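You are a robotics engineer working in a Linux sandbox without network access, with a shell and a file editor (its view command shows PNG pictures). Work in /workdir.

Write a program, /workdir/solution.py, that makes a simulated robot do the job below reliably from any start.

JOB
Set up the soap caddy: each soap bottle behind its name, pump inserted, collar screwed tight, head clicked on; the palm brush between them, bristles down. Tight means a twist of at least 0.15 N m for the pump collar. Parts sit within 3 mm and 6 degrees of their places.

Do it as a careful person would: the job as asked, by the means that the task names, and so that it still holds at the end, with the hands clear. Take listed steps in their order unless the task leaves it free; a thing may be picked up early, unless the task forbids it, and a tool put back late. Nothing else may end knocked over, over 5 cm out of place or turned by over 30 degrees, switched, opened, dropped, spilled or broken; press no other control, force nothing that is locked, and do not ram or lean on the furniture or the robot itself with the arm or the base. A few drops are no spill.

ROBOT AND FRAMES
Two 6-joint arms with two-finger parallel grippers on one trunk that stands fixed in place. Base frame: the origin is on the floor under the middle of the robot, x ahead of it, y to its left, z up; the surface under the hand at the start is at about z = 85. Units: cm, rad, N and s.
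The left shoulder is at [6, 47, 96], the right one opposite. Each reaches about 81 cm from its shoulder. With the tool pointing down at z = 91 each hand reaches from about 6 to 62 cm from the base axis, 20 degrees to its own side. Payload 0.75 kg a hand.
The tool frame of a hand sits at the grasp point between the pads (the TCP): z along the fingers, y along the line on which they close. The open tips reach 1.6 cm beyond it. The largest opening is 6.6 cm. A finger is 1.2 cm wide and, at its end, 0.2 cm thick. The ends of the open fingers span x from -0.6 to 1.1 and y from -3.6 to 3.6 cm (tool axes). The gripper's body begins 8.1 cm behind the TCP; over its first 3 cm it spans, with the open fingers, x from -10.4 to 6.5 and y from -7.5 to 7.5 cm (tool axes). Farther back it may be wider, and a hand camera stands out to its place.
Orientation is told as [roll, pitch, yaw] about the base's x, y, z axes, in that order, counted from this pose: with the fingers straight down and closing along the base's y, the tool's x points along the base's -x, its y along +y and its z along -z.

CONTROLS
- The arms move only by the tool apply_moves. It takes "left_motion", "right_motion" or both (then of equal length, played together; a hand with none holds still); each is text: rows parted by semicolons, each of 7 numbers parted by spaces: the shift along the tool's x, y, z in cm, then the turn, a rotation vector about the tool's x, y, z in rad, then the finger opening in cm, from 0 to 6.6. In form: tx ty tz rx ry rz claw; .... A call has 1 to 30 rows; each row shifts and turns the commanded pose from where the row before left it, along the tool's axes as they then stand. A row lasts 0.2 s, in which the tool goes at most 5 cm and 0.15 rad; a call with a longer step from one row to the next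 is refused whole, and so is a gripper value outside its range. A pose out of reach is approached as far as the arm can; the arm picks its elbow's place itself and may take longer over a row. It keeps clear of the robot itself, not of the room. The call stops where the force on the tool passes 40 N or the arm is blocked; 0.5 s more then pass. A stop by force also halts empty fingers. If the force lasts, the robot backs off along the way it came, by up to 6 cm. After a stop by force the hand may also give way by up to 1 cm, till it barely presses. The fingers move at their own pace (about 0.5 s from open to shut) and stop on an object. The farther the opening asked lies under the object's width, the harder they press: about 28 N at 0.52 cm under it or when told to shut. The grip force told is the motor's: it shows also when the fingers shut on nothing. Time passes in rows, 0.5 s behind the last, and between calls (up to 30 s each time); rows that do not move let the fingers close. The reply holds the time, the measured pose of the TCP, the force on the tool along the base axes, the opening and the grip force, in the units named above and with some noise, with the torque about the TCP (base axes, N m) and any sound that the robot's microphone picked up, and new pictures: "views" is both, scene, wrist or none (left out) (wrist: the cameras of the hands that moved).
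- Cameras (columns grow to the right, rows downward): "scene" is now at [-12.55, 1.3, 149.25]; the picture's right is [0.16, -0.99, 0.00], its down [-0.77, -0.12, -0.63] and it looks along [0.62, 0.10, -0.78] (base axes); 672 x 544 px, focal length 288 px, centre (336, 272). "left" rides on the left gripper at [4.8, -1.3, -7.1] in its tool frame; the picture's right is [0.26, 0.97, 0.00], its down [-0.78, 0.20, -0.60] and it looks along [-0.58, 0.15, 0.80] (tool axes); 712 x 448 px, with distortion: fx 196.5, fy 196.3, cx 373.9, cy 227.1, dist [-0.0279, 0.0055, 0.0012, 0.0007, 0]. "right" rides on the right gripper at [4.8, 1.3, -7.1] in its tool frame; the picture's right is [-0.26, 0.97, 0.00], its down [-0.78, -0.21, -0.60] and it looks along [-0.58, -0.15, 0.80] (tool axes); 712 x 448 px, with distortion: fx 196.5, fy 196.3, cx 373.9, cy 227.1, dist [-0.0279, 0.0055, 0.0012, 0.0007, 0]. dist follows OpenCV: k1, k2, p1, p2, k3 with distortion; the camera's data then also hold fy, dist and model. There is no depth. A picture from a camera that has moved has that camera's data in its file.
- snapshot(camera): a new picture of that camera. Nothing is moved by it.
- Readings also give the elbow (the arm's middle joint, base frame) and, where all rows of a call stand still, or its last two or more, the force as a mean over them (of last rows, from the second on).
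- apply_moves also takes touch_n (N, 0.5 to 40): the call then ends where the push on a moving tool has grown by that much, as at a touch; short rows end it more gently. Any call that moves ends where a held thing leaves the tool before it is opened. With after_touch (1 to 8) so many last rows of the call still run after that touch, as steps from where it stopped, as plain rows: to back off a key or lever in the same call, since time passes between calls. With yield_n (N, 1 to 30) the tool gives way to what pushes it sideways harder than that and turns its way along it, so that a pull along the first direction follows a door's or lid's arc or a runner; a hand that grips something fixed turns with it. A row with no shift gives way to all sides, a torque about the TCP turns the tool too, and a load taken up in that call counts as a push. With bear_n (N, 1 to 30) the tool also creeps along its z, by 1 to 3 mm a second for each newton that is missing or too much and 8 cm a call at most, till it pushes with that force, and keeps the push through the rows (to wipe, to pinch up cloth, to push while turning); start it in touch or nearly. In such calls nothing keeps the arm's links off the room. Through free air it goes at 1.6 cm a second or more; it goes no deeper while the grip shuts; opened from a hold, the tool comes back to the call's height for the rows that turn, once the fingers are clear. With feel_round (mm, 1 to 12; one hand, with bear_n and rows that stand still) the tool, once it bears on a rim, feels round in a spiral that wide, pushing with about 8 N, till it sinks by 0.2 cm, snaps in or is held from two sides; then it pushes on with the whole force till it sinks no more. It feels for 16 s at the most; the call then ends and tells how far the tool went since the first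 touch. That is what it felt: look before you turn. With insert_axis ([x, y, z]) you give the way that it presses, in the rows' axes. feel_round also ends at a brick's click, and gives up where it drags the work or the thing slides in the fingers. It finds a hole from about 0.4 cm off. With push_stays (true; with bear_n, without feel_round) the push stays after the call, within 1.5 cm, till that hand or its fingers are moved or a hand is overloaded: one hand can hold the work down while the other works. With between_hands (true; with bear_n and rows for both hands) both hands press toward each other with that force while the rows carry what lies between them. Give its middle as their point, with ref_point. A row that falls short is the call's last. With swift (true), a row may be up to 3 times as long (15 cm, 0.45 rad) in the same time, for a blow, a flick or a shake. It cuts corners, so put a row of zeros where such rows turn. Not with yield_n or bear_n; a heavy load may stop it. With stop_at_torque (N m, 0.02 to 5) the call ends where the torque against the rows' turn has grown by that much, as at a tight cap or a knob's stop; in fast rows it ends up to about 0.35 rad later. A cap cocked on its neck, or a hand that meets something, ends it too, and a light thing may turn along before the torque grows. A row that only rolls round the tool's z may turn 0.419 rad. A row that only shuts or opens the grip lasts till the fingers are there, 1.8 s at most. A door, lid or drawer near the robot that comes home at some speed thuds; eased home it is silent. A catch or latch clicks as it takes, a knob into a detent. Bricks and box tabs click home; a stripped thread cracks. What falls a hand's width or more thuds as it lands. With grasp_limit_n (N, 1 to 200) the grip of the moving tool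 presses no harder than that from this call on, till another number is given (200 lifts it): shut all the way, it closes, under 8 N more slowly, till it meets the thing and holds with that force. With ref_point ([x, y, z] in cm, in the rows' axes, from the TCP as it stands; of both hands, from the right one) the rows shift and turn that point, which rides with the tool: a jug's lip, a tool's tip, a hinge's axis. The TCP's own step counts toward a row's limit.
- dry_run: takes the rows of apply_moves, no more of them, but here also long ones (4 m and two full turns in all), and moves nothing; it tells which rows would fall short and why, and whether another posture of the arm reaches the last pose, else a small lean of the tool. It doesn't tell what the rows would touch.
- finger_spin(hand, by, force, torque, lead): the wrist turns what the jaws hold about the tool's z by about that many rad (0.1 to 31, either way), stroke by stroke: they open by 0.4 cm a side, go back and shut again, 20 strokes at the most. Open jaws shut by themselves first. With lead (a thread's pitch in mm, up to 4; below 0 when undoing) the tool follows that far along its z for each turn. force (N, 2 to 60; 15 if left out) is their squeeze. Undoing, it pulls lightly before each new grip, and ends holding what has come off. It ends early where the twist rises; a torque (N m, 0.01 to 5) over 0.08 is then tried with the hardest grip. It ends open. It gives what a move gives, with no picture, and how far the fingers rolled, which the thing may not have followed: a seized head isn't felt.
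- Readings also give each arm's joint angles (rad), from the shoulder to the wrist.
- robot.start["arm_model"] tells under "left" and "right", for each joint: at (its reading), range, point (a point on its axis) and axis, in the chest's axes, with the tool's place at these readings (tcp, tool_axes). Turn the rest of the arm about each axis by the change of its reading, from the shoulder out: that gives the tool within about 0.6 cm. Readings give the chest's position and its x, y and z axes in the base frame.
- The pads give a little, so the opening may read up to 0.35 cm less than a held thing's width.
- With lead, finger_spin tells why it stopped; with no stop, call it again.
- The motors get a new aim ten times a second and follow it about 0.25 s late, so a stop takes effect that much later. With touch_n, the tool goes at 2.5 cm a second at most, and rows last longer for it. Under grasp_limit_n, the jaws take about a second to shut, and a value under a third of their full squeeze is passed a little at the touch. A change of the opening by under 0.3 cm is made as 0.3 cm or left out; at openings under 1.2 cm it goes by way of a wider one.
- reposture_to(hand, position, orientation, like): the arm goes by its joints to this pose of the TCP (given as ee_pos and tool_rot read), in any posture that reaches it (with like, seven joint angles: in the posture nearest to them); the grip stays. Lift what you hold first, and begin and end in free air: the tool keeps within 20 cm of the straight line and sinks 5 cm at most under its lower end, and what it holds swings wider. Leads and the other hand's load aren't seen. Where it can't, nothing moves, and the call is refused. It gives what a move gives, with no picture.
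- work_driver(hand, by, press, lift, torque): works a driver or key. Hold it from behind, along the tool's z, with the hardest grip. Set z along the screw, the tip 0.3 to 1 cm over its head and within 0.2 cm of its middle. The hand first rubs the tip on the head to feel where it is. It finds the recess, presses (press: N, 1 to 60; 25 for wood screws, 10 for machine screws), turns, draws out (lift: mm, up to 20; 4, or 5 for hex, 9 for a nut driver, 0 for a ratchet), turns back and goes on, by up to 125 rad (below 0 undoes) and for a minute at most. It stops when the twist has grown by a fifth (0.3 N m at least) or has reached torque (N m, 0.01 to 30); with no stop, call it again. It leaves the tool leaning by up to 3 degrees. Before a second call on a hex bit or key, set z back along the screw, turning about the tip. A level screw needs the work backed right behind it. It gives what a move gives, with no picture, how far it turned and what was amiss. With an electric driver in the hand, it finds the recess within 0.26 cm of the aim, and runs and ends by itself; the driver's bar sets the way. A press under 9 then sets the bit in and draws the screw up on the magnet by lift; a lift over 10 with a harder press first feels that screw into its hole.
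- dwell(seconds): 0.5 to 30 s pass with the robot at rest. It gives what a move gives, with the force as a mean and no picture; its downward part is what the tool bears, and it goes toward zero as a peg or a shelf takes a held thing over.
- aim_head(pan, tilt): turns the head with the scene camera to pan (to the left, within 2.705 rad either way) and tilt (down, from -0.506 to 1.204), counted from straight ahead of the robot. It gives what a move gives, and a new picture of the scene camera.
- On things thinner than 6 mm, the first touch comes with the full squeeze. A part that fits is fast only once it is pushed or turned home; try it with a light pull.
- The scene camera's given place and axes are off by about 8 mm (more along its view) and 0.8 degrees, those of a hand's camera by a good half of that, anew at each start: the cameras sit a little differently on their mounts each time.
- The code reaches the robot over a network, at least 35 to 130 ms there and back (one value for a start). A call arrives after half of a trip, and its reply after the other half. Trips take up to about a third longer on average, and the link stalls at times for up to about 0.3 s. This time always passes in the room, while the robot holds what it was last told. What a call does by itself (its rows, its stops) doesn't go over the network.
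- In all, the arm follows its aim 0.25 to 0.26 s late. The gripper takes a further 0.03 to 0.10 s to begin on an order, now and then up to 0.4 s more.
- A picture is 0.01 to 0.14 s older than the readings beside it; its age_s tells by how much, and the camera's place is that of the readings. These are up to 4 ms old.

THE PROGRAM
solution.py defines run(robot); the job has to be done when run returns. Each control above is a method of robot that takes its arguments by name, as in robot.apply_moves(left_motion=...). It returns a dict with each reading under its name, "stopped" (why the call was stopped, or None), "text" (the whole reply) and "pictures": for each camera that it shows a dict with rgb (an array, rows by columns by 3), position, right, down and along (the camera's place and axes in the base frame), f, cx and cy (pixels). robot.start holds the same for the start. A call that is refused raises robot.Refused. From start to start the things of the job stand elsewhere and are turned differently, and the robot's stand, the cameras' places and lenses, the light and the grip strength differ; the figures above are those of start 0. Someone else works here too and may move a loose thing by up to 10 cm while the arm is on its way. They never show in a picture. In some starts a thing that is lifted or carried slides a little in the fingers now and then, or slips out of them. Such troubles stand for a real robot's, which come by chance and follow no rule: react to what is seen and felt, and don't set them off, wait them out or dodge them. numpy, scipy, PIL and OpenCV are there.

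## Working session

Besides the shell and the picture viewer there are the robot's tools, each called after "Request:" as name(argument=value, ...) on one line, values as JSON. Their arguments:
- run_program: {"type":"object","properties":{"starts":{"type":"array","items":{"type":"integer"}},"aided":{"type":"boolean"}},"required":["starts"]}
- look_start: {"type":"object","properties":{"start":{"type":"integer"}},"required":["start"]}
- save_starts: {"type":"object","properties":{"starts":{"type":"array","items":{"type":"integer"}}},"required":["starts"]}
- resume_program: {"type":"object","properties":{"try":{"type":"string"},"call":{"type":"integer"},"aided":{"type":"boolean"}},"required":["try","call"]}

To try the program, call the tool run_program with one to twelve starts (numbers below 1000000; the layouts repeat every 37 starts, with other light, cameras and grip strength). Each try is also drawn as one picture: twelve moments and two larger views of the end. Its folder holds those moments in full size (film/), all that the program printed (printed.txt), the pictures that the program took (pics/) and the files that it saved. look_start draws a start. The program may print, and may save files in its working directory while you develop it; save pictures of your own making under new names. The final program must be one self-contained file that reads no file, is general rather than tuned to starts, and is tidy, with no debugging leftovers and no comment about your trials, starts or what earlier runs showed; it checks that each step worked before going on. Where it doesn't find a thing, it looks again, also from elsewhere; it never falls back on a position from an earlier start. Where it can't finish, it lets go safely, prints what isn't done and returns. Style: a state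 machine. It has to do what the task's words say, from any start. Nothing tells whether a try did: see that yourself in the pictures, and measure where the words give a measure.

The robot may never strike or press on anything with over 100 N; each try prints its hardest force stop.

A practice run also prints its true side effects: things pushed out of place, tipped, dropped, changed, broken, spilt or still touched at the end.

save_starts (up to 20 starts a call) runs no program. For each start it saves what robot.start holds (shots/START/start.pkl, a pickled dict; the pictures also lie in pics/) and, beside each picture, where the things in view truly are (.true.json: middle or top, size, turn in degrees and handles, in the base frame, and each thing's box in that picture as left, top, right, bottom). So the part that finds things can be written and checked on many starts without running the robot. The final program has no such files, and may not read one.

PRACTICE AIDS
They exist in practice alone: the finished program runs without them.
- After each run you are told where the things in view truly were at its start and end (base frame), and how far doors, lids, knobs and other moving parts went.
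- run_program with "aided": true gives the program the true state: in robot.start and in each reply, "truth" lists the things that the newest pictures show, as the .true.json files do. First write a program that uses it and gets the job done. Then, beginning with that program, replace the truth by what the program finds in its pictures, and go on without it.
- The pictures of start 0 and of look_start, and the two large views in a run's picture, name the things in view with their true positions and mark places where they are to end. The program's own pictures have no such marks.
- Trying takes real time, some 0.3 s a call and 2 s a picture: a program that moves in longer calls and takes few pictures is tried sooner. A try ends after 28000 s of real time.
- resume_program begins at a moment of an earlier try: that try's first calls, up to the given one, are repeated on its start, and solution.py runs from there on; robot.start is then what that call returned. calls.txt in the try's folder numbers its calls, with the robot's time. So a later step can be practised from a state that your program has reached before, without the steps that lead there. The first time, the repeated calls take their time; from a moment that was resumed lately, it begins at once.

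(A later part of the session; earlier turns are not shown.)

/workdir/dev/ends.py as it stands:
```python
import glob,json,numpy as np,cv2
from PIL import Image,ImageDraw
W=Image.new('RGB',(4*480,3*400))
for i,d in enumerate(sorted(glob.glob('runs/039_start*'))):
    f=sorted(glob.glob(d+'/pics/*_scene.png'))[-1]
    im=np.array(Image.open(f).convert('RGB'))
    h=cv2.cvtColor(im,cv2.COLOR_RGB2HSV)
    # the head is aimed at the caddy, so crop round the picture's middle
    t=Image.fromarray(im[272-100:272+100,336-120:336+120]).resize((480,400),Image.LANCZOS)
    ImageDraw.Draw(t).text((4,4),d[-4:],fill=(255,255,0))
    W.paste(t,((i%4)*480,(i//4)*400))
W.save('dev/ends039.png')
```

Request:
run_program(starts=[1094,1095,1096,1097,1098,1100,1101,1102,1103,1104,1105,1106])

```text
start 1094: the program ran to its end; ended at 949 s after 577 calls; force stops 0; side effects: none; picture: runs/060_start1094/film.png
truly, at the start (base frame, cm): soap caddy middle [50.0, 1.1, 86.5], turned -105.0 degrees; dish soap bottle middle [45.2, 30.4, 90.8], turned 35.0 degrees; pump insert middle [53.4, -21.1, 91.9], turned -89.0 degrees; hand soap bottle middle [37.7, 21.3, 90.8], turned -102.0 degrees; pump insert middle [53.5, -26.7, 91.9], turned -89.0 degrees; palm brush middle [41.6, -20.1, 88.7], turned -72.0 degrees; pump collar middle [37.2, 6.7, 85.9], turned -135.0 degrees; pump head middle [36.5, -0.9, 86.1], turned -83.0 degrees; pump collar middle [45.7, 18.6, 85.9], turned 106.0 degrees; pump head middle [39.4, -7.3, 86.1], turned -83.0 degrees; pump stand middle [53.5, -23.9, 89.7], turned -89.0 degrees
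truly, at the end (base frame, cm): soap caddy middle [50.1, 1.0, 86.5], turned -105.0 degrees; dish soap bottle middle [52.1, 8.3, 91.6], turned 13.0 degrees; pump insert middle [48.1, -6.3, 94.9], turned -70.0 degrees; hand soap bottle middle [48.2, -6.2, 91.6], turned -1.0 degrees; pump insert middle [52.1, 8.2, 94.9], turned -83.0 degrees; palm brush middle [50.2, 1.1, 89.5], turned -122.0 degrees; pump collar middle [52.1, 8.3, 97.1], turned -141.0 degrees; pump head middle [51.2, 9.0, 100.8], turned -131.0 degrees; pump collar middle [48.2, -6.2, 97.1], turned 157.0 degrees; pump head middle [47.3, -7.2, 100.9], turned -41.0 degrees; pump stand middle [53.5, -24.1, 89.7], turned -89.0 degrees; sink stopper middle [64.0, 35.0, 86.9], turned -90.0 degrees
truly, parts that move: rice cooker heat dial turns from 210 (shut) to 0 (open) degrees: 210 at the start, 210 to 210 on the way, 210 at the end; left store cupboard door turns from 0 (shut) to 108 (open) degrees: 0 at the start, 0 to 0 on the way, 0 at the end; right store cupboard door turns from 0 (shut) to 108 (open) degrees: 0 at the start, 0 to 0 on the way, 0 at the end

start 1095: the program ran to its end; ended at 1026 s after 615 calls; force stops 0; side effects: none; picture: runs/060_start1095/film.png
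truly, at the start (base frame, cm): soap caddy middle [46.4, 17.4, 86.5], turned -82.0 degrees; dish soap bottle middle [33.7, 43.8, 90.8], turned 136.0 degrees; pump insert middle [50.7, -6.1, 91.9], turned -113.0 degrees; hand soap bottle middle [43.9, 36.0, 90.8], turned 141.0 degrees; pump insert middle [48.5, -11.3, 91.9], turned -113.0 degrees; palm brush middle [38.0, -12.5, 88.7], turned -45.0 degrees; pump collar middle [34.7, 21.1, 85.9], turned 83.0 degrees; pump head middle [32.8, 11.7, 86.1], turned -102.0 degrees; pump collar middle [32.7, 28.5, 85.9], turned -119.0 degrees; pump head middle [34.9, 6.5, 86.1], turned -80.0 degrees; scrubbing brush middle [60.7, 38.1, 89.2], turned -20.0 degrees; sink stopper middle [59.0, 50.0, 86.9], turned -90.0 degrees; dish cloth middle [66.2, 11.8, 85.3], its own corners [[52.5, 24.0, 85.5], [53.8, -0.9, 85.3], [78.8, 0.1, 85.5], [77.7, 25.0, 85.4]], 100% lying open; pump stand middle [49.6, -8.7, 89.7], turned -113.0 degrees
truly, at the end (base frame, cm): soap caddy middle [46.2, 16.9, 86.5], turned -83.0 degrees; dish soap bottle middle [45.2, 24.4, 91.6], turned 117.0 degrees; hand soap bottle middle [47.2, 9.4, 91.6], turned 115.0 degrees; pump insert middle [47.1, 9.4, 94.9], turned -158.0 degrees; palm brush middle [46.3, 16.8, 89.5], turned -3.0 degrees; pump collar middle [45.2, 24.4, 97.1], turned 99.0 degrees; pump head middle [44.2, 24.8, 100.9], turned -111.0 degrees; pump collar middle [47.2, 9.4, 97.1], turned 83.0 degrees; pump head middle [46.2, 10.2, 100.9], turned -131.0 degrees; scrubbing brush middle [60.7, 38.1, 89.2], turned -20.0 degrees; sink stopper middle [59.0, 50.0, 86.9], turned -90.0 degrees
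truly, parts that move: rice cooker heat dial turns from 210 (shut) to 0 (open) degrees: 210 at the start, 210 to 210 on the way, 210 at the end; left store cupboard door turns from 0 (shut) to 108 (open) degrees: 0 at the start, 0 to 0 on the way, 0 at the end; right store cupboard door turns from 0 (shut) to 108 (open) degrees: 0 at the start, 0 to 0 on the way, 0 at the end

start 1096: the program ran to its end; ended at 884 s after 515 calls; force stops 0; side effects: none; picture: runs/060_start1096/film.png
truly, at the start (base frame, cm): soap caddy middle [46.5, 7.0, 86.5], turned -79.0 degrees; dish soap bottle middle [40.1, 36.5, 90.8], turned -139.0 degrees; pump insert middle [36.2, -11.1, 91.9], turned -85.0 degrees; hand soap bottle middle [38.7, 24.9, 90.8], turned -76.0 degrees; pump insert middle [36.7, -16.7, 91.9], turned -85.0 degrees; palm brush middle [36.7, -26.9, 88.7], turned -75.0 degrees; pump collar middle [36.5, 11.3, 85.9], turned 130.0 degrees; pump head middle [34.8, 3.8, 86.1], turned -78.0 degrees; pump collar middle [46.2, 25.6, 85.9], turned -57.0 degrees; pump head middle [32.3, -2.8, 86.1], turned -41.0 degrees; pump stand middle [36.4, -13.9, 89.7], turned -85.0 degrees; scrubbing brush middle [60.7, 28.1, 89.2], turned -20.0 degrees; sink stopper middle [59.0, 40.0, 86.9], turned -90.0 degrees; dish cloth middle [66.2, 1.8, 85.3], its own corners [[52.5, 14.0, 85.5], [53.8, -10.9, 85.3], [78.8, -10.0, 85.5], [77.7, 15.0, 85.4]], 100% lying open
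truly, at the end (base frame, cm): soap caddy middle [46.5, 6.9, 86.5], turned -79.0 degrees; dish soap bottle middle [45.0, 14.3, 91.6], turned -160.0 degrees; pump insert middle [45.0, 14.2, 94.9], turned -38.0 degrees; hand soap bottle middle [48.0, -0.5, 91.6], turned -121.0 degrees; pump insert middle [48.0, -0.4, 94.9], turned 8.0 degrees; palm brush middle [46.4, 7.0, 89.5], turned -87.0 degrees; pump collar middle [45.0, 14.3, 97.1], turned 108.0 degrees; pump head middle [44.0, 14.9, 100.9], turned -120.0 degrees; pump collar middle [48.0, -0.5, 97.1], turned -33.0 degrees; pump head middle [48.4, -1.5, 100.9], turned 22.0 degrees; pump stand middle [36.6, -13.9, 89.7], turned -86.0 degrees; sink stopper middle [59.0, 40.0, 86.9], turned -90.0 degrees; scrubbing brush middle [60.7, 28.1, 89.2], turned -20.0 degrees
truly, parts that move: rice cooker heat dial turns from 210 (shut) to 0 (open) degrees: 210 at the start, 210 to 210 on the way, 210 at the end; left store cupboard door turns from 0 (shut) to 108 (open) degrees: 0 at the start, 0 to 0 on the way, 0 at the end; right store cupboard door turns from 0 (shut) to 108 (open) degrees: 0 at the start, 0 to 0 on the way, 0 at the end

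start 1097: the program ran to its end; ended at 964 s after 585 calls; force stops 0; side effects: none; picture: runs/060_start1097/film.png
truly, at the start (base frame, cm): soap caddy middle [45.0, 1.9, 86.5], turned -104.0 degrees; dish soap bottle middle [34.8, 31.2, 90.8], turned 80.0 degrees; pump insert middle [49.9, -20.4, 91.9], turned -79.0 degrees; hand soap bottle middle [40.7, 23.0, 90.8], turned -152.0 degrees; pump insert middle [51.0, -25.9, 91.9], turned -79.0 degrees; palm brush middle [39.1, -21.1, 88.7], turned -101.0 degrees; pump collar middle [34.4, 7.7, 85.9], turned -89.0 degrees; pump head middle [32.7, 0.5, 86.1], turned -130.0 degrees; pump collar middle [34.0, 14.0, 85.9], turned -73.0 degrees; pump head middle [33.0, -9.4, 86.1], turned -128.0 degrees; pump stand middle [50.4, -23.1, 89.7], turned -79.0 degrees; scrubbing brush middle [60.7, 23.1, 89.2], turned -20.0 degrees
truly, at the end (base frame, cm): soap caddy middle [45.0, 1.9, 86.5], turned -104.0 degrees; dish soap bottle middle [46.9, 9.2, 91.6], turned 66.0 degrees; pump insert middle [47.0, 9.2, 94.9], turned 25.0 degrees; hand soap bottle middle [43.0, -5.3, 91.6], turned -74.0 degrees; pump insert middle [43.0, -5.4, 94.9], turned -56.0 degrees; palm brush middle [45.0, 1.8, 89.5], turned -151.0 degrees; pump collar middle [46.9, 9.2, 97.1], turned -109.0 degrees; pump head middle [45.9, 9.8, 100.9], turned -120.0 degrees; pump collar middle [43.0, -5.3, 97.1], turned -54.0 degrees; pump head middle [42.1, -6.1, 100.9], turned -50.0 degrees; pump stand middle [50.4, -23.2, 89.7], turned -79.0 degrees; sink stopper middle [59.0, 35.0, 86.9], turned -90.0 degrees; scrubbing brush middle [60.7, 23.1, 89.2], turned -20.0 degrees
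truly, parts that move: rice cooker heat dial turns from 210 (shut) to 0 (open) degrees: 210 at the start, 210 to 210 on the way, 210 at the end; left store cupboard door turns from 0 (shut) to 108 (open) degrees: 0 at the start, 0 to 0 on the way, 0 at the end; right store cupboard door turns from 0 (shut) to 108 (open) degrees: 0 at the start, 0 to 0 on the way, 0 at the end

start 1098: the program ran to its end; ended at 908 s after 535 calls; force stops 0; side effects: none; picture: runs/060_start1098/film.png
truly, at the start (base frame, cm): soap caddy middle [45.2, 4.3, 86.5], turned 95.0 degrees; dish soap bottle middle [36.8, 31.9, 90.8], turned 118.0 degrees; pump insert middle [39.9, -18.2, 91.9], turned -89.0 degrees; hand soap bottle middle [46.2, 23.5, 90.8], turned -112.0 degrees; pump insert middle [40.0, -23.8, 91.9], turned -89.0 degrees; palm brush middle [31.7, -25.0, 88.7], turned 61.0 degrees; pump collar middle [36.6, 3.4, 85.9], turned -171.0 degrees; pump head middle [31.6, -2.3, 86.1], turned -93.0 degrees; pump collar middle [35.2, 10.6, 85.9], turned 138.0 degrees; pump head middle [34.8, -6.9, 86.1], turned 104.0 degrees; pump stand middle [39.9, -21.0, 89.7], turned -89.0 degrees; scrubbing brush middle [60.7, 23.1, 89.2], turned -20.0 degrees
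truly, at the end (base frame, cm): soap caddy middle [45.2, 4.0, 86.5], turned 95.0 degrees; dish soap bottle middle [45.9, -3.4, 91.6], turned -30.0 degrees; pump insert middle [44.8, 11.4, 94.9], turned 9.0 degrees; hand soap bottle middle [44.7, 11.5, 91.6], turned -126.0 degrees; pump insert middle [45.8, -3.5, 94.9], turned -85.0 degrees; palm brush middle [45.3, 4.1, 89.5], turned 131.0 degrees; pump collar middle [45.9, -3.4, 97.1], turned 167.0 degrees; pump head middle [43.7, 12.0, 100.9], turned -120.0 degrees; pump collar middle [44.7, 11.5, 97.1], turned 126.0 degrees; pump head middle [46.7, -2.7, 100.9], turned 129.0 degrees; pump stand middle [39.9, -21.0, 89.7], turned -89.0 degrees; sink stopper middle [59.0, 35.0, 86.9], turned -90.0 degrees; scrubbing brush middle [60.7, 23.1, 89.2], turned -20.0 degrees
truly, parts that move: rice cooker heat dial turns from 210 (shut) to 0 (open) degrees: 210 at the start, 210 to 210 on the way, 210 at the end; left store cupboard door turns from 0 (shut) to 108 (open) degrees: 0 at the start, 0 to 0 on the way, 0 at the end; right store cupboard door turns from 0 (shut) to 108 (open) degrees: 0 at the start, 0 to 0 on the way, 0 at the end

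start 1100: the program ran to its end; ended at 939 s after 558 calls; force stops 0; side effects: none; picture: runs/060_start1100/film.png
truly, at the start (base frame, cm): soap caddy middle [46.3, -2.4, 86.5], turned -101.0 degrees; dish soap bottle middle [38.5, 28.3, 90.8], turned -33.0 degrees; pump insert middle [44.8, -21.1, 91.9], turned -95.0 degrees; hand soap bottle middle [36.9, 16.8, 90.8], turned 87.0 degrees; pump insert middle [44.3, -26.7, 91.9], turned -95.0 degrees; palm brush middle [36.0, -20.5, 88.7], turned -123.0 degrees; pump collar middle [33.0, -0.5, 85.9], turned -30.0 degrees; pump head middle [32.8, -6.3, 86.1], turned -104.0 degrees; pump collar middle [34.7, 6.7, 85.9], turned -80.0 degrees; pump head middle [33.8, -12.6, 86.1], turned -84.0 degrees; pump stand middle [44.6, -23.9, 89.7], turned -95.0 degrees; scrubbing brush middle [60.7, 18.1, 89.2], turned -20.0 degrees; dish cloth middle [66.2, -8.2, 85.3], its own corners [[52.5, 4.0, 85.5], [53.8, -20.9, 85.3], [78.8, -19.9, 85.5], [77.7, 5.0, 85.4]], 100% lying open; rice cooker heat dial middle [73.3, -26.0, 90.2], turned to 210.0 degrees (shut 210.0, open 0.0)
truly, at the end (base frame, cm): soap caddy middle [46.1, -2.5, 86.5], turned -102.0 degrees; dish soap bottle middle [47.6, 4.8, 91.6], turned -50.0 degrees; pump insert middle [47.7, 4.9, 94.9], turned 4.0 degrees; hand soap bottle middle [44.6, -9.9, 91.6], turned 166.0 degrees; pump insert middle [44.6, -9.9, 94.9], turned -85.0 degrees; palm brush middle [46.3, -2.5, 89.5], turned -162.0 degrees; pump collar middle [47.6, 4.8, 97.1], turned -33.0 degrees; pump head middle [46.8, 5.7, 100.9], turned -131.0 degrees; pump collar middle [44.6, -9.9, 97.1], turned -128.0 degrees; pump head middle [43.7, -10.7, 100.9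], turned -49.0 degrees; pump stand middle [44.5, -23.9, 89.7], turned -96.0 degrees; sink stopper middle [59.0, 30.0, 86.9], turned -90.0 degrees
truly, parts that move: rice cooker heat dial turns from 210 (shut) to 0 (open) degrees: 210 at the start, 210 to 210 on the way, 210 at the end; left store cupboard door turns from 0 (shut) to 108 (open) degrees: 0 at the start, 0 to 0 on the way, 0 at the end; right store cupboard door turns from 0 (shut) to 108 (open) degrees: 0 at the start, 0 to 0 on the way, 0 at the end

start 1101: the program ran to its end; ended at 1084 s after 643 calls; force stops 0; side effects: none; picture: runs/060_start1101/film.png
truly, at the start (base frame, cm): soap caddy middle [54.8, 2.0, 86.5], turned -86.0 degrees; dish soap bottle middle [51.3, 32.5, 90.8], turned -114.0 degrees; pump insert middle [56.5, -21.1, 91.9], turned -103.0 degrees; hand soap bottle middle [53.0, 23.4, 90.8], turned 18.0 degrees; pump insert middle [55.2, -26.6, 91.9], turned -103.0 degrees; palm brush middle [45.4, -22.7, 88.7], turned 172.0 degrees; pump collar middle [41.8, 4.5, 85.9], turned -95.0 degrees; pump head middle [43.6, -1.3, 86.1], turned -104.0 degrees; pump collar middle [42.7, 15.0, 85.9], turned -91.0 degrees; pump head middle [46.4, -7.4, 86.1], turned -97.0 degrees; pump stand middle [55.8, -23.9, 89.7], turned -103.0 degrees
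truly, at the end (base frame, cm): soap caddy middle [54.7, 2.1, 86.5], turned -86.0 degrees; dish soap bottle middle [54.3, 9.5, 91.6], turned -136.0 degrees; pump insert middle [55.1, -5.5, 94.9], turned -115.0 degrees; hand soap bottle middle [55.1, -5.5, 91.6], turned 91.0 degrees; pump insert middle [54.3, 9.6, 94.9], turned -95.0 degrees; palm brush middle [54.7, 2.1, 89.5], turned 142.0 degrees; pump collar middle [54.3, 9.5, 97.1], turned -101.0 degrees; pump head middle [53.3, 10.2, 100.9], turned -120.0 degrees; pump collar middle [55.1, -5.5, 97.1], turned -133.0 degrees; pump head middle [54.1, -6.3, 100.9], turned -50.0 degrees; pump stand middle [55.7, -23.9, 89.7], turned -101.0 degrees
truly, parts that move: rice cooker heat dial turns from 210 (shut) to 0 (open) degrees: 210 at the start, 210 to 210 on the way, 210 at the end; left store cupboard door turns from 0 (shut) to 108 (open) degrees: 0 at the start, 0 to 0 on the way, 0 at the end; right store cupboard door turns from 0 (shut) to 108 (open) degrees: 0 at the start, 0 to 0 on the way, 0 at the end

start 1102: the program ran to its end; ended at 958 s after 586 calls; force stops 0; side effects: none; picture: runs/060_start1102/film.png
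truly, at the start (base frame, cm): soap caddy middle [44.9, -0.4, 86.5], turned -82.0 degrees; dish soap bottle middle [35.2, 31.8, 90.8], turned -163.0 degrees; pump insert middle [49.9, -20.0, 91.9], turned -91.0 degrees; hand soap bottle middle [45.3, 19.0, 90.8], turned -82.0 degrees; pump insert middle [49.8, -25.6, 91.9], turned -91.0 degrees; palm brush middle [41.4, -26.7, 88.7], turned -173.0 degrees; pump collar middle [32.9, 5.1, 85.9], turned -14.0 degrees; pump head middle [31.3, -1.9, 86.1], turned -87.0 degrees; pump collar middle [31.6, 17.1, 85.9], turned -110.0 degrees; pump head middle [33.1, -9.7, 86.1], turned -61.0 degrees; pump stand middle [49.8, -22.8, 89.7], turned -91.0 degrees; scrubbing brush middle [60.7, 23.1, 89.2], turned -20.0 degrees; rice cooker heat dial middle [73.3, -21.0, 90.2], turned to 210.0 degrees (shut 210.0, open 0.0); dish cloth middle [66.2, -3.2, 85.3], its own corners [[52.5, 9.0, 85.5], [53.8, -15.9, 85.3], [78.8, -14.9, 85.5], [77.7, 10.0, 85.4]], 100% lying open
truly, at the end (base frame, cm): soap caddy middle [44.9, -0.6, 86.5], turned -82.0 degrees; dish soap bottle middle [43.9, 6.8, 91.6], turned 174.0 degrees; pump insert middle [44.0, 6.8, 94.9], turned -39.0 degrees; hand soap bottle middle [45.9, -8.1, 91.6], turned -13.0 degrees; pump insert middle [45.8, -8.2, 94.9], turned -75.0 degrees; palm brush middle [45.0, -0.7, 89.5], turned 166.0 degrees; pump collar middle [43.9, 6.8, 97.1], turned -19.0 degrees; pump head middle [43.2, 7.7, 100.9], turned -141.0 degrees; pump collar middle [45.8, -8.1, 97.1], turned -141.0 degrees; pump head middle [44.9, -9.0, 100.9], turned -50.0 degrees; pump stand middle [49.8, -23.1, 89.7], turned -91.0 degrees; sink stopper middle [59.0, 35.0, 86.9], turned -90.0 degrees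; scrubbing brush middle [60.7, 23.1, 89.2], turned -20.0 degrees
truly, parts that move: rice cooker heat dial turns from 210 (shut) to 0 (open) degrees: 210 at the start, 210 to 210 on the way, 210 at the end; left store cupboard door turns from 0 (shut) to 108 (open) degrees: 0 at the start, 0 to 0 on the way, 0 at the end; right store cupboard door turns from 0 (shut) to 108 (open) degrees: 0 at the start, 0 to 0 on the way, 0 at the end

start 1103: the program ran to its end; ended at 1067 s after 642 calls; force stops 0; side effects: none; picture: runs/060_start1103/film.png
truly, at the start (base frame, cm): soap caddy middle [47.0, 13.0, 86.5], turned -89.0 degrees; dish soap bottle middle [39.4, 39.3, 90.8], turned -124.0 degrees; pump insert middle [47.2, -3.0, 91.9], turned -86.0 degrees; hand soap bottle middle [40.5, 30.9, 90.8], turned -86.0 degrees; pump insert middle [47.6, -8.6, 91.9], turned -86.0 degrees; palm brush middle [41.6, -17.9, 88.7], turned 30.0 degrees; pump collar middle [33.9, 15.4, 85.9], turned -101.0 degrees; pump head middle [38.7, 9.9, 86.1], turned -94.0 degrees; pump collar middle [32.6, 21.4, 85.9], turned -121.0 degrees; pump head middle [39.4, -6.6, 86.1], turned -115.0 degrees; pump stand middle [47.4, -5.8, 89.7], turned -86.0 degrees; scrubbing brush middle [60.7, 33.1, 89.2], turned -20.0 degrees; sink stopper middle [59.0, 45.0, 86.9], turned -90.0 degrees; dish cloth middle [66.2, 6.8, 85.3], its own corners [[52.5, 19.0, 85.5], [53.8, -5.9, 85.3], [78.8, -5.0, 85.5], [77.7, 20.0, 85.4]], 100% lying open
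truly, at the end (base frame, cm): soap caddy middle [47.0, 13.0, 86.5], turned -89.0 degrees; dish soap bottle middle [46.9, 20.4, 91.6], turned -176.0 degrees; pump insert middle [46.9, 20.5, 94.9], turned -104.0 degrees; hand soap bottle middle [47.2, 5.4, 91.6], turned -1.0 degrees; pump insert middle [47.2, 5.4, 94.9], turned -4.0 degrees; palm brush middle [47.2, 13.0, 89.5], turned 70.0 degrees; pump collar middle [46.9, 20.4, 97.1], turned -107.0 degrees; pump head middle [46.2, 21.4, 100.9], turned -141.0 degrees; pump collar middle [47.2, 5.4, 97.1], turned -31.0 degrees; pump head middle [46.3, 6.2, 100.9], turned -130.0 degrees; scrubbing brush middle [60.7, 33.1, 89.2], turned -20.0 degrees; sink stopper middle [59.0, 45.0, 86.9], turned -90.0 degrees
truly, parts that move: rice cooker heat dial turns from 210 (shut) to 0 (open) degrees: 210 at the start, 210 to 210 on the way, 210 at the end; left store cupboard door turns from 0 (shut) to 108 (open) degrees: 0 at the start, 0 to 0 on the way, 0 at the end; right store cupboard door turns from 0 (shut) to 108 (open) degrees: 0 at the start, 0 to 0 on the way, 0 at the end

start 1104: the program ran to its end; ended at 1015 s after 608 calls; force stops 0; side effects: none; picture: runs/060_start1104/film.png
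truly, at the start (base frame, cm): soap caddy middle [47.3, 10.3, 86.5], turned -89.0 degrees; dish soap bottle middle [40.6, 40.9, 90.8], turned -104.0 degrees; pump insert middle [41.4, -9.5, 91.9], turned -62.0 degrees; hand soap bottle middle [43.9, 30.8, 90.8], turned -102.0 degrees; pump insert middle [44.0, -14.5, 91.9], turned -62.0 degrees; palm brush middle [33.3, -11.0, 88.7], turned 103.0 degrees; pump collar middle [33.5, 16.4, 85.9], turned -46.0 degrees; pump head middle [33.0, 10.6, 86.1], turned -81.0 degrees; pump collar middle [34.5, 23.2, 85.9], turned -118.0 degrees; pump head middle [35.9, 3.4, 86.1], turned 115.0 degrees; pump stand middle [42.7, -12.0, 89.7], turned -62.0 degrees; scrubbing brush middle [60.7, 33.1, 89.2], turned -20.0 degrees
truly, at the end (base frame, cm): soap caddy middle [47.3, 10.1, 86.5], turned -89.0 degrees; dish soap bottle middle [47.1, 17.7, 91.6], turned -123.0 degrees; pump insert middle [47.2, 17.7, 94.9], turned -24.0 degrees; hand soap bottle middle [47.3, 2.6, 91.6], turned -135.0 degrees; pump insert middle [47.3, 2.7, 94.9], turned -40.0 degrees; palm brush middle [47.3, 10.0, 89.5], turned 153.0 degrees; pump collar middle [47.1, 17.7, 97.1], turned -37.0 degrees; pump head middle [46.0, 18.1, 100.9], turned -110.0 degrees; pump collar middle [47.3, 2.6, 97.1], turned 98.0 degrees; pump head middle [48.2, 1.9, 100.9], turned 51.0 degrees; scrubbing brush middle [60.7, 33.1, 89.2], turned -20.0 degrees; sink stopper middle [59.0, 45.0, 86.9], turned -90.0 degrees; pump stand middle [42.7, -12.1, 89.7], turned -64.0 degrees
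truly, parts that move: rice cooker heat dial turns from 210 (shut) to 0 (open) degrees: 210 at the start, 210 to 210 on the way, 210 at the end; left store cupboard door turns from 0 (shut) to 108 (open) degrees: 0 at the start, 0 to 0 on the way, 0 at the end; right store cupboard door turns from 0 (shut) to 108 (open) degrees: 0 at the start, 0 to 0 on the way, 0 at the end

start 1105: the program ran to its end; ended at 934 s after 569 calls; force stops 0; side effects: none; picture: runs/060_start1105/film.png
truly, at the start (base frame, cm): soap caddy middle [45.2, 1.4, 86.5], turned -84.0 degrees; dish soap bottle middle [31.9, 24.9, 90.8], turned -80.0 degrees; pump insert middle [45.7, -18.9, 91.9], turned -95.0 degrees; hand soap bottle middle [42.2, 19.7, 90.8], turned 4.0 degrees; pump insert middle [45.2, -24.5, 91.9], turned -95.0 degrees; palm brush middle [33.7, -15.2, 88.7], turned 34.0 degrees; pump collar middle [31.2, 9.8, 85.9], turned -109.0 degrees; pump head middle [32.4, -2.7, 86.1], turned -79.0 degrees; pump collar middle [32.2, 16.7, 85.9], turned -65.0 degrees; pump head middle [33.1, -8.5, 86.1], turned -87.0 degrees; pump stand middle [45.5, -21.7, 89.7], turned -95.0 degrees; scrubbing brush middle [60.7, 23.1, 89.2], turned -20.0 degrees; sink stopper middle [59.0, 35.0, 86.9], turned -90.0 degrees
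truly, at the end (base frame, cm): soap caddy middle [45.2, 1.4, 86.5], turned -84.0 degrees; dish soap bottle middle [44.5, 8.8, 91.6], turned -83.0 degrees; pump insert middle [44.5, 8.8, 94.9], turned 17.0 degrees; hand soap bottle middle [46.1, -6.2, 91.6], turned 11.0 degrees; pump insert middle [46.0, -6.1, 94.9], turned -86.0 degrees; palm brush middle [45.4, 1.3, 89.5], turned 123.0 degrees; pump collar middle [44.5, 8.8, 97.1], turned -109.0 degrees; pump head middle [43.6, 9.6, 100.9], turned -131.0 degrees; pump collar middle [46.1, -6.2, 97.1], turned -98.0 degrees; pump head middle [45.4, -7.2, 100.9], turned -30.0 degrees; pump stand middle [45.5, -21.8, 89.7], turned -94.0 degrees; sink stopper middle [59.0, 35.0, 86.9], turned -90.0 degrees; scrubbing brush middle [60.7, 23.1, 89.2], turned -20.0 degrees
truly, parts that move: rice cooker heat dial turns from 210 (shut) to 0 (open) degrees: 210 at the start, 210 to 210 on the way, 210 at the end; left store cupboard door turns from 0 (shut) to 108 (open) degrees: 0 at the start, 0 to 0 on the way, 0 at the end; right store cupboard door turns from 0 (shut) to 108 (open) degrees: 0 at the start, 0 to 0 on the way, 0 at the end

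start 1106: the program ran to its end; ended at 945 s after 575 calls; force stops 0; side effects: none; picture: runs/060_start1106/film.png
truly, at the start (base frame, cm): soap caddy middle [42.5, -3.2, 86.5], turned -93.0 degrees; dish soap bottle middle [33.0, 34.1, 90.8], turned -152.0 degrees; pump insert middle [42.6, -21.8, 91.9], turned -100.0 degrees; hand soap bottle middle [42.3, 16.8, 90.8], turned -76.0 degrees; pump insert middle [41.6, -27.3, 91.9], turned -100.0 degrees; palm brush middle [51.7, -24.3, 88.7], turned 73.0 degrees; pump collar middle [32.6, 2.5, 85.9], turned -175.0 degrees; pump head middle [33.9, -8.9, 86.1], turned -91.0 degrees; pump collar middle [32.1, 9.9, 85.9], turned -61.0 degrees; pump head middle [34.1, -13.9, 86.1], turned -67.0 degrees; pump stand middle [42.1, -24.6, 89.7], turned -100.0 degrees; scrubbing brush middle [60.7, 18.1, 89.2], turned -20.0 degrees; dish cloth middle [66.2, -8.2, 85.3], its own corners [[52.5, 4.0, 85.5], [53.8, -20.9, 85.3], [78.8, -19.9, 85.5], [77.7, 5.0, 85.4]], 100% lying open; sink stopper middle [59.0, 30.0, 86.9], turned -90.0 degrees
truly, at the end (base frame, cm): soap caddy middle [42.6, -2.9, 86.5], turned -92.0 degrees; dish soap bottle middle [42.9, 4.7, 91.6], turned -176.0 degrees; pump insert middle [42.9, 4.7, 94.9], turned -1.0 degrees; hand soap bottle middle [42.3, -10.4, 91.6], turned -164.0 degrees; pump insert middle [42.3, -10.5, 94.9], turned -88.0 degrees; palm brush middle [42.7, -2.8, 89.5], turned -37.0 degrees; pump collar middle [42.9, 4.7, 97.1], turned 179.0 degrees; pump head middle [42.2, 3.7, 100.9], turned -31.0 degrees; pump collar middle [42.3, -10.4, 97.1], turned -93.0 degrees; pump head middle [41.2, -11.1, 100.8], turned -60.0 degrees; pump stand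 middle [42.0, -24.7, 89.7], turned -101.0 degrees; sink stopper middle [59.0, 30.0, 86.9], turned -90.0 degrees
truly, parts that move: rice cooker heat dial turns from 210 (shut) to 0 (open) degrees: 210 at the start, 210 to 210 on the way, 210 at the end; left store cupboard door turns from 0 (shut) to 108 (open) degrees: 0 at the start, 0 to 0 on the way, 0 at the end; right store cupboard door turns from 0 (shut) to 108 (open) degrees: 0 at the start, 0 to 0 on the way, 0 at the end
```

```bash
cd /workdir && for d in runs/060_*; do echo "== $d: $(cat $d/printed.txt | tr '\n' '|')"; done; sed 's/039/060/g' dev/ends.py | python3; ls dev/ends060.png
```

```text
== runs/060_start1094: 
== runs/060_start1095: 
== runs/060_start1096: 
== runs/060_start1097: 
== runs/060_start1098: 
== runs/060_start1100: 
== runs/060_start1101: 
== runs/060_start1102: 
== runs/060_start1103: 
== runs/060_start1104: 
== runs/060_start1105: 
== runs/060_start1106: 
dev/ends060.png
```

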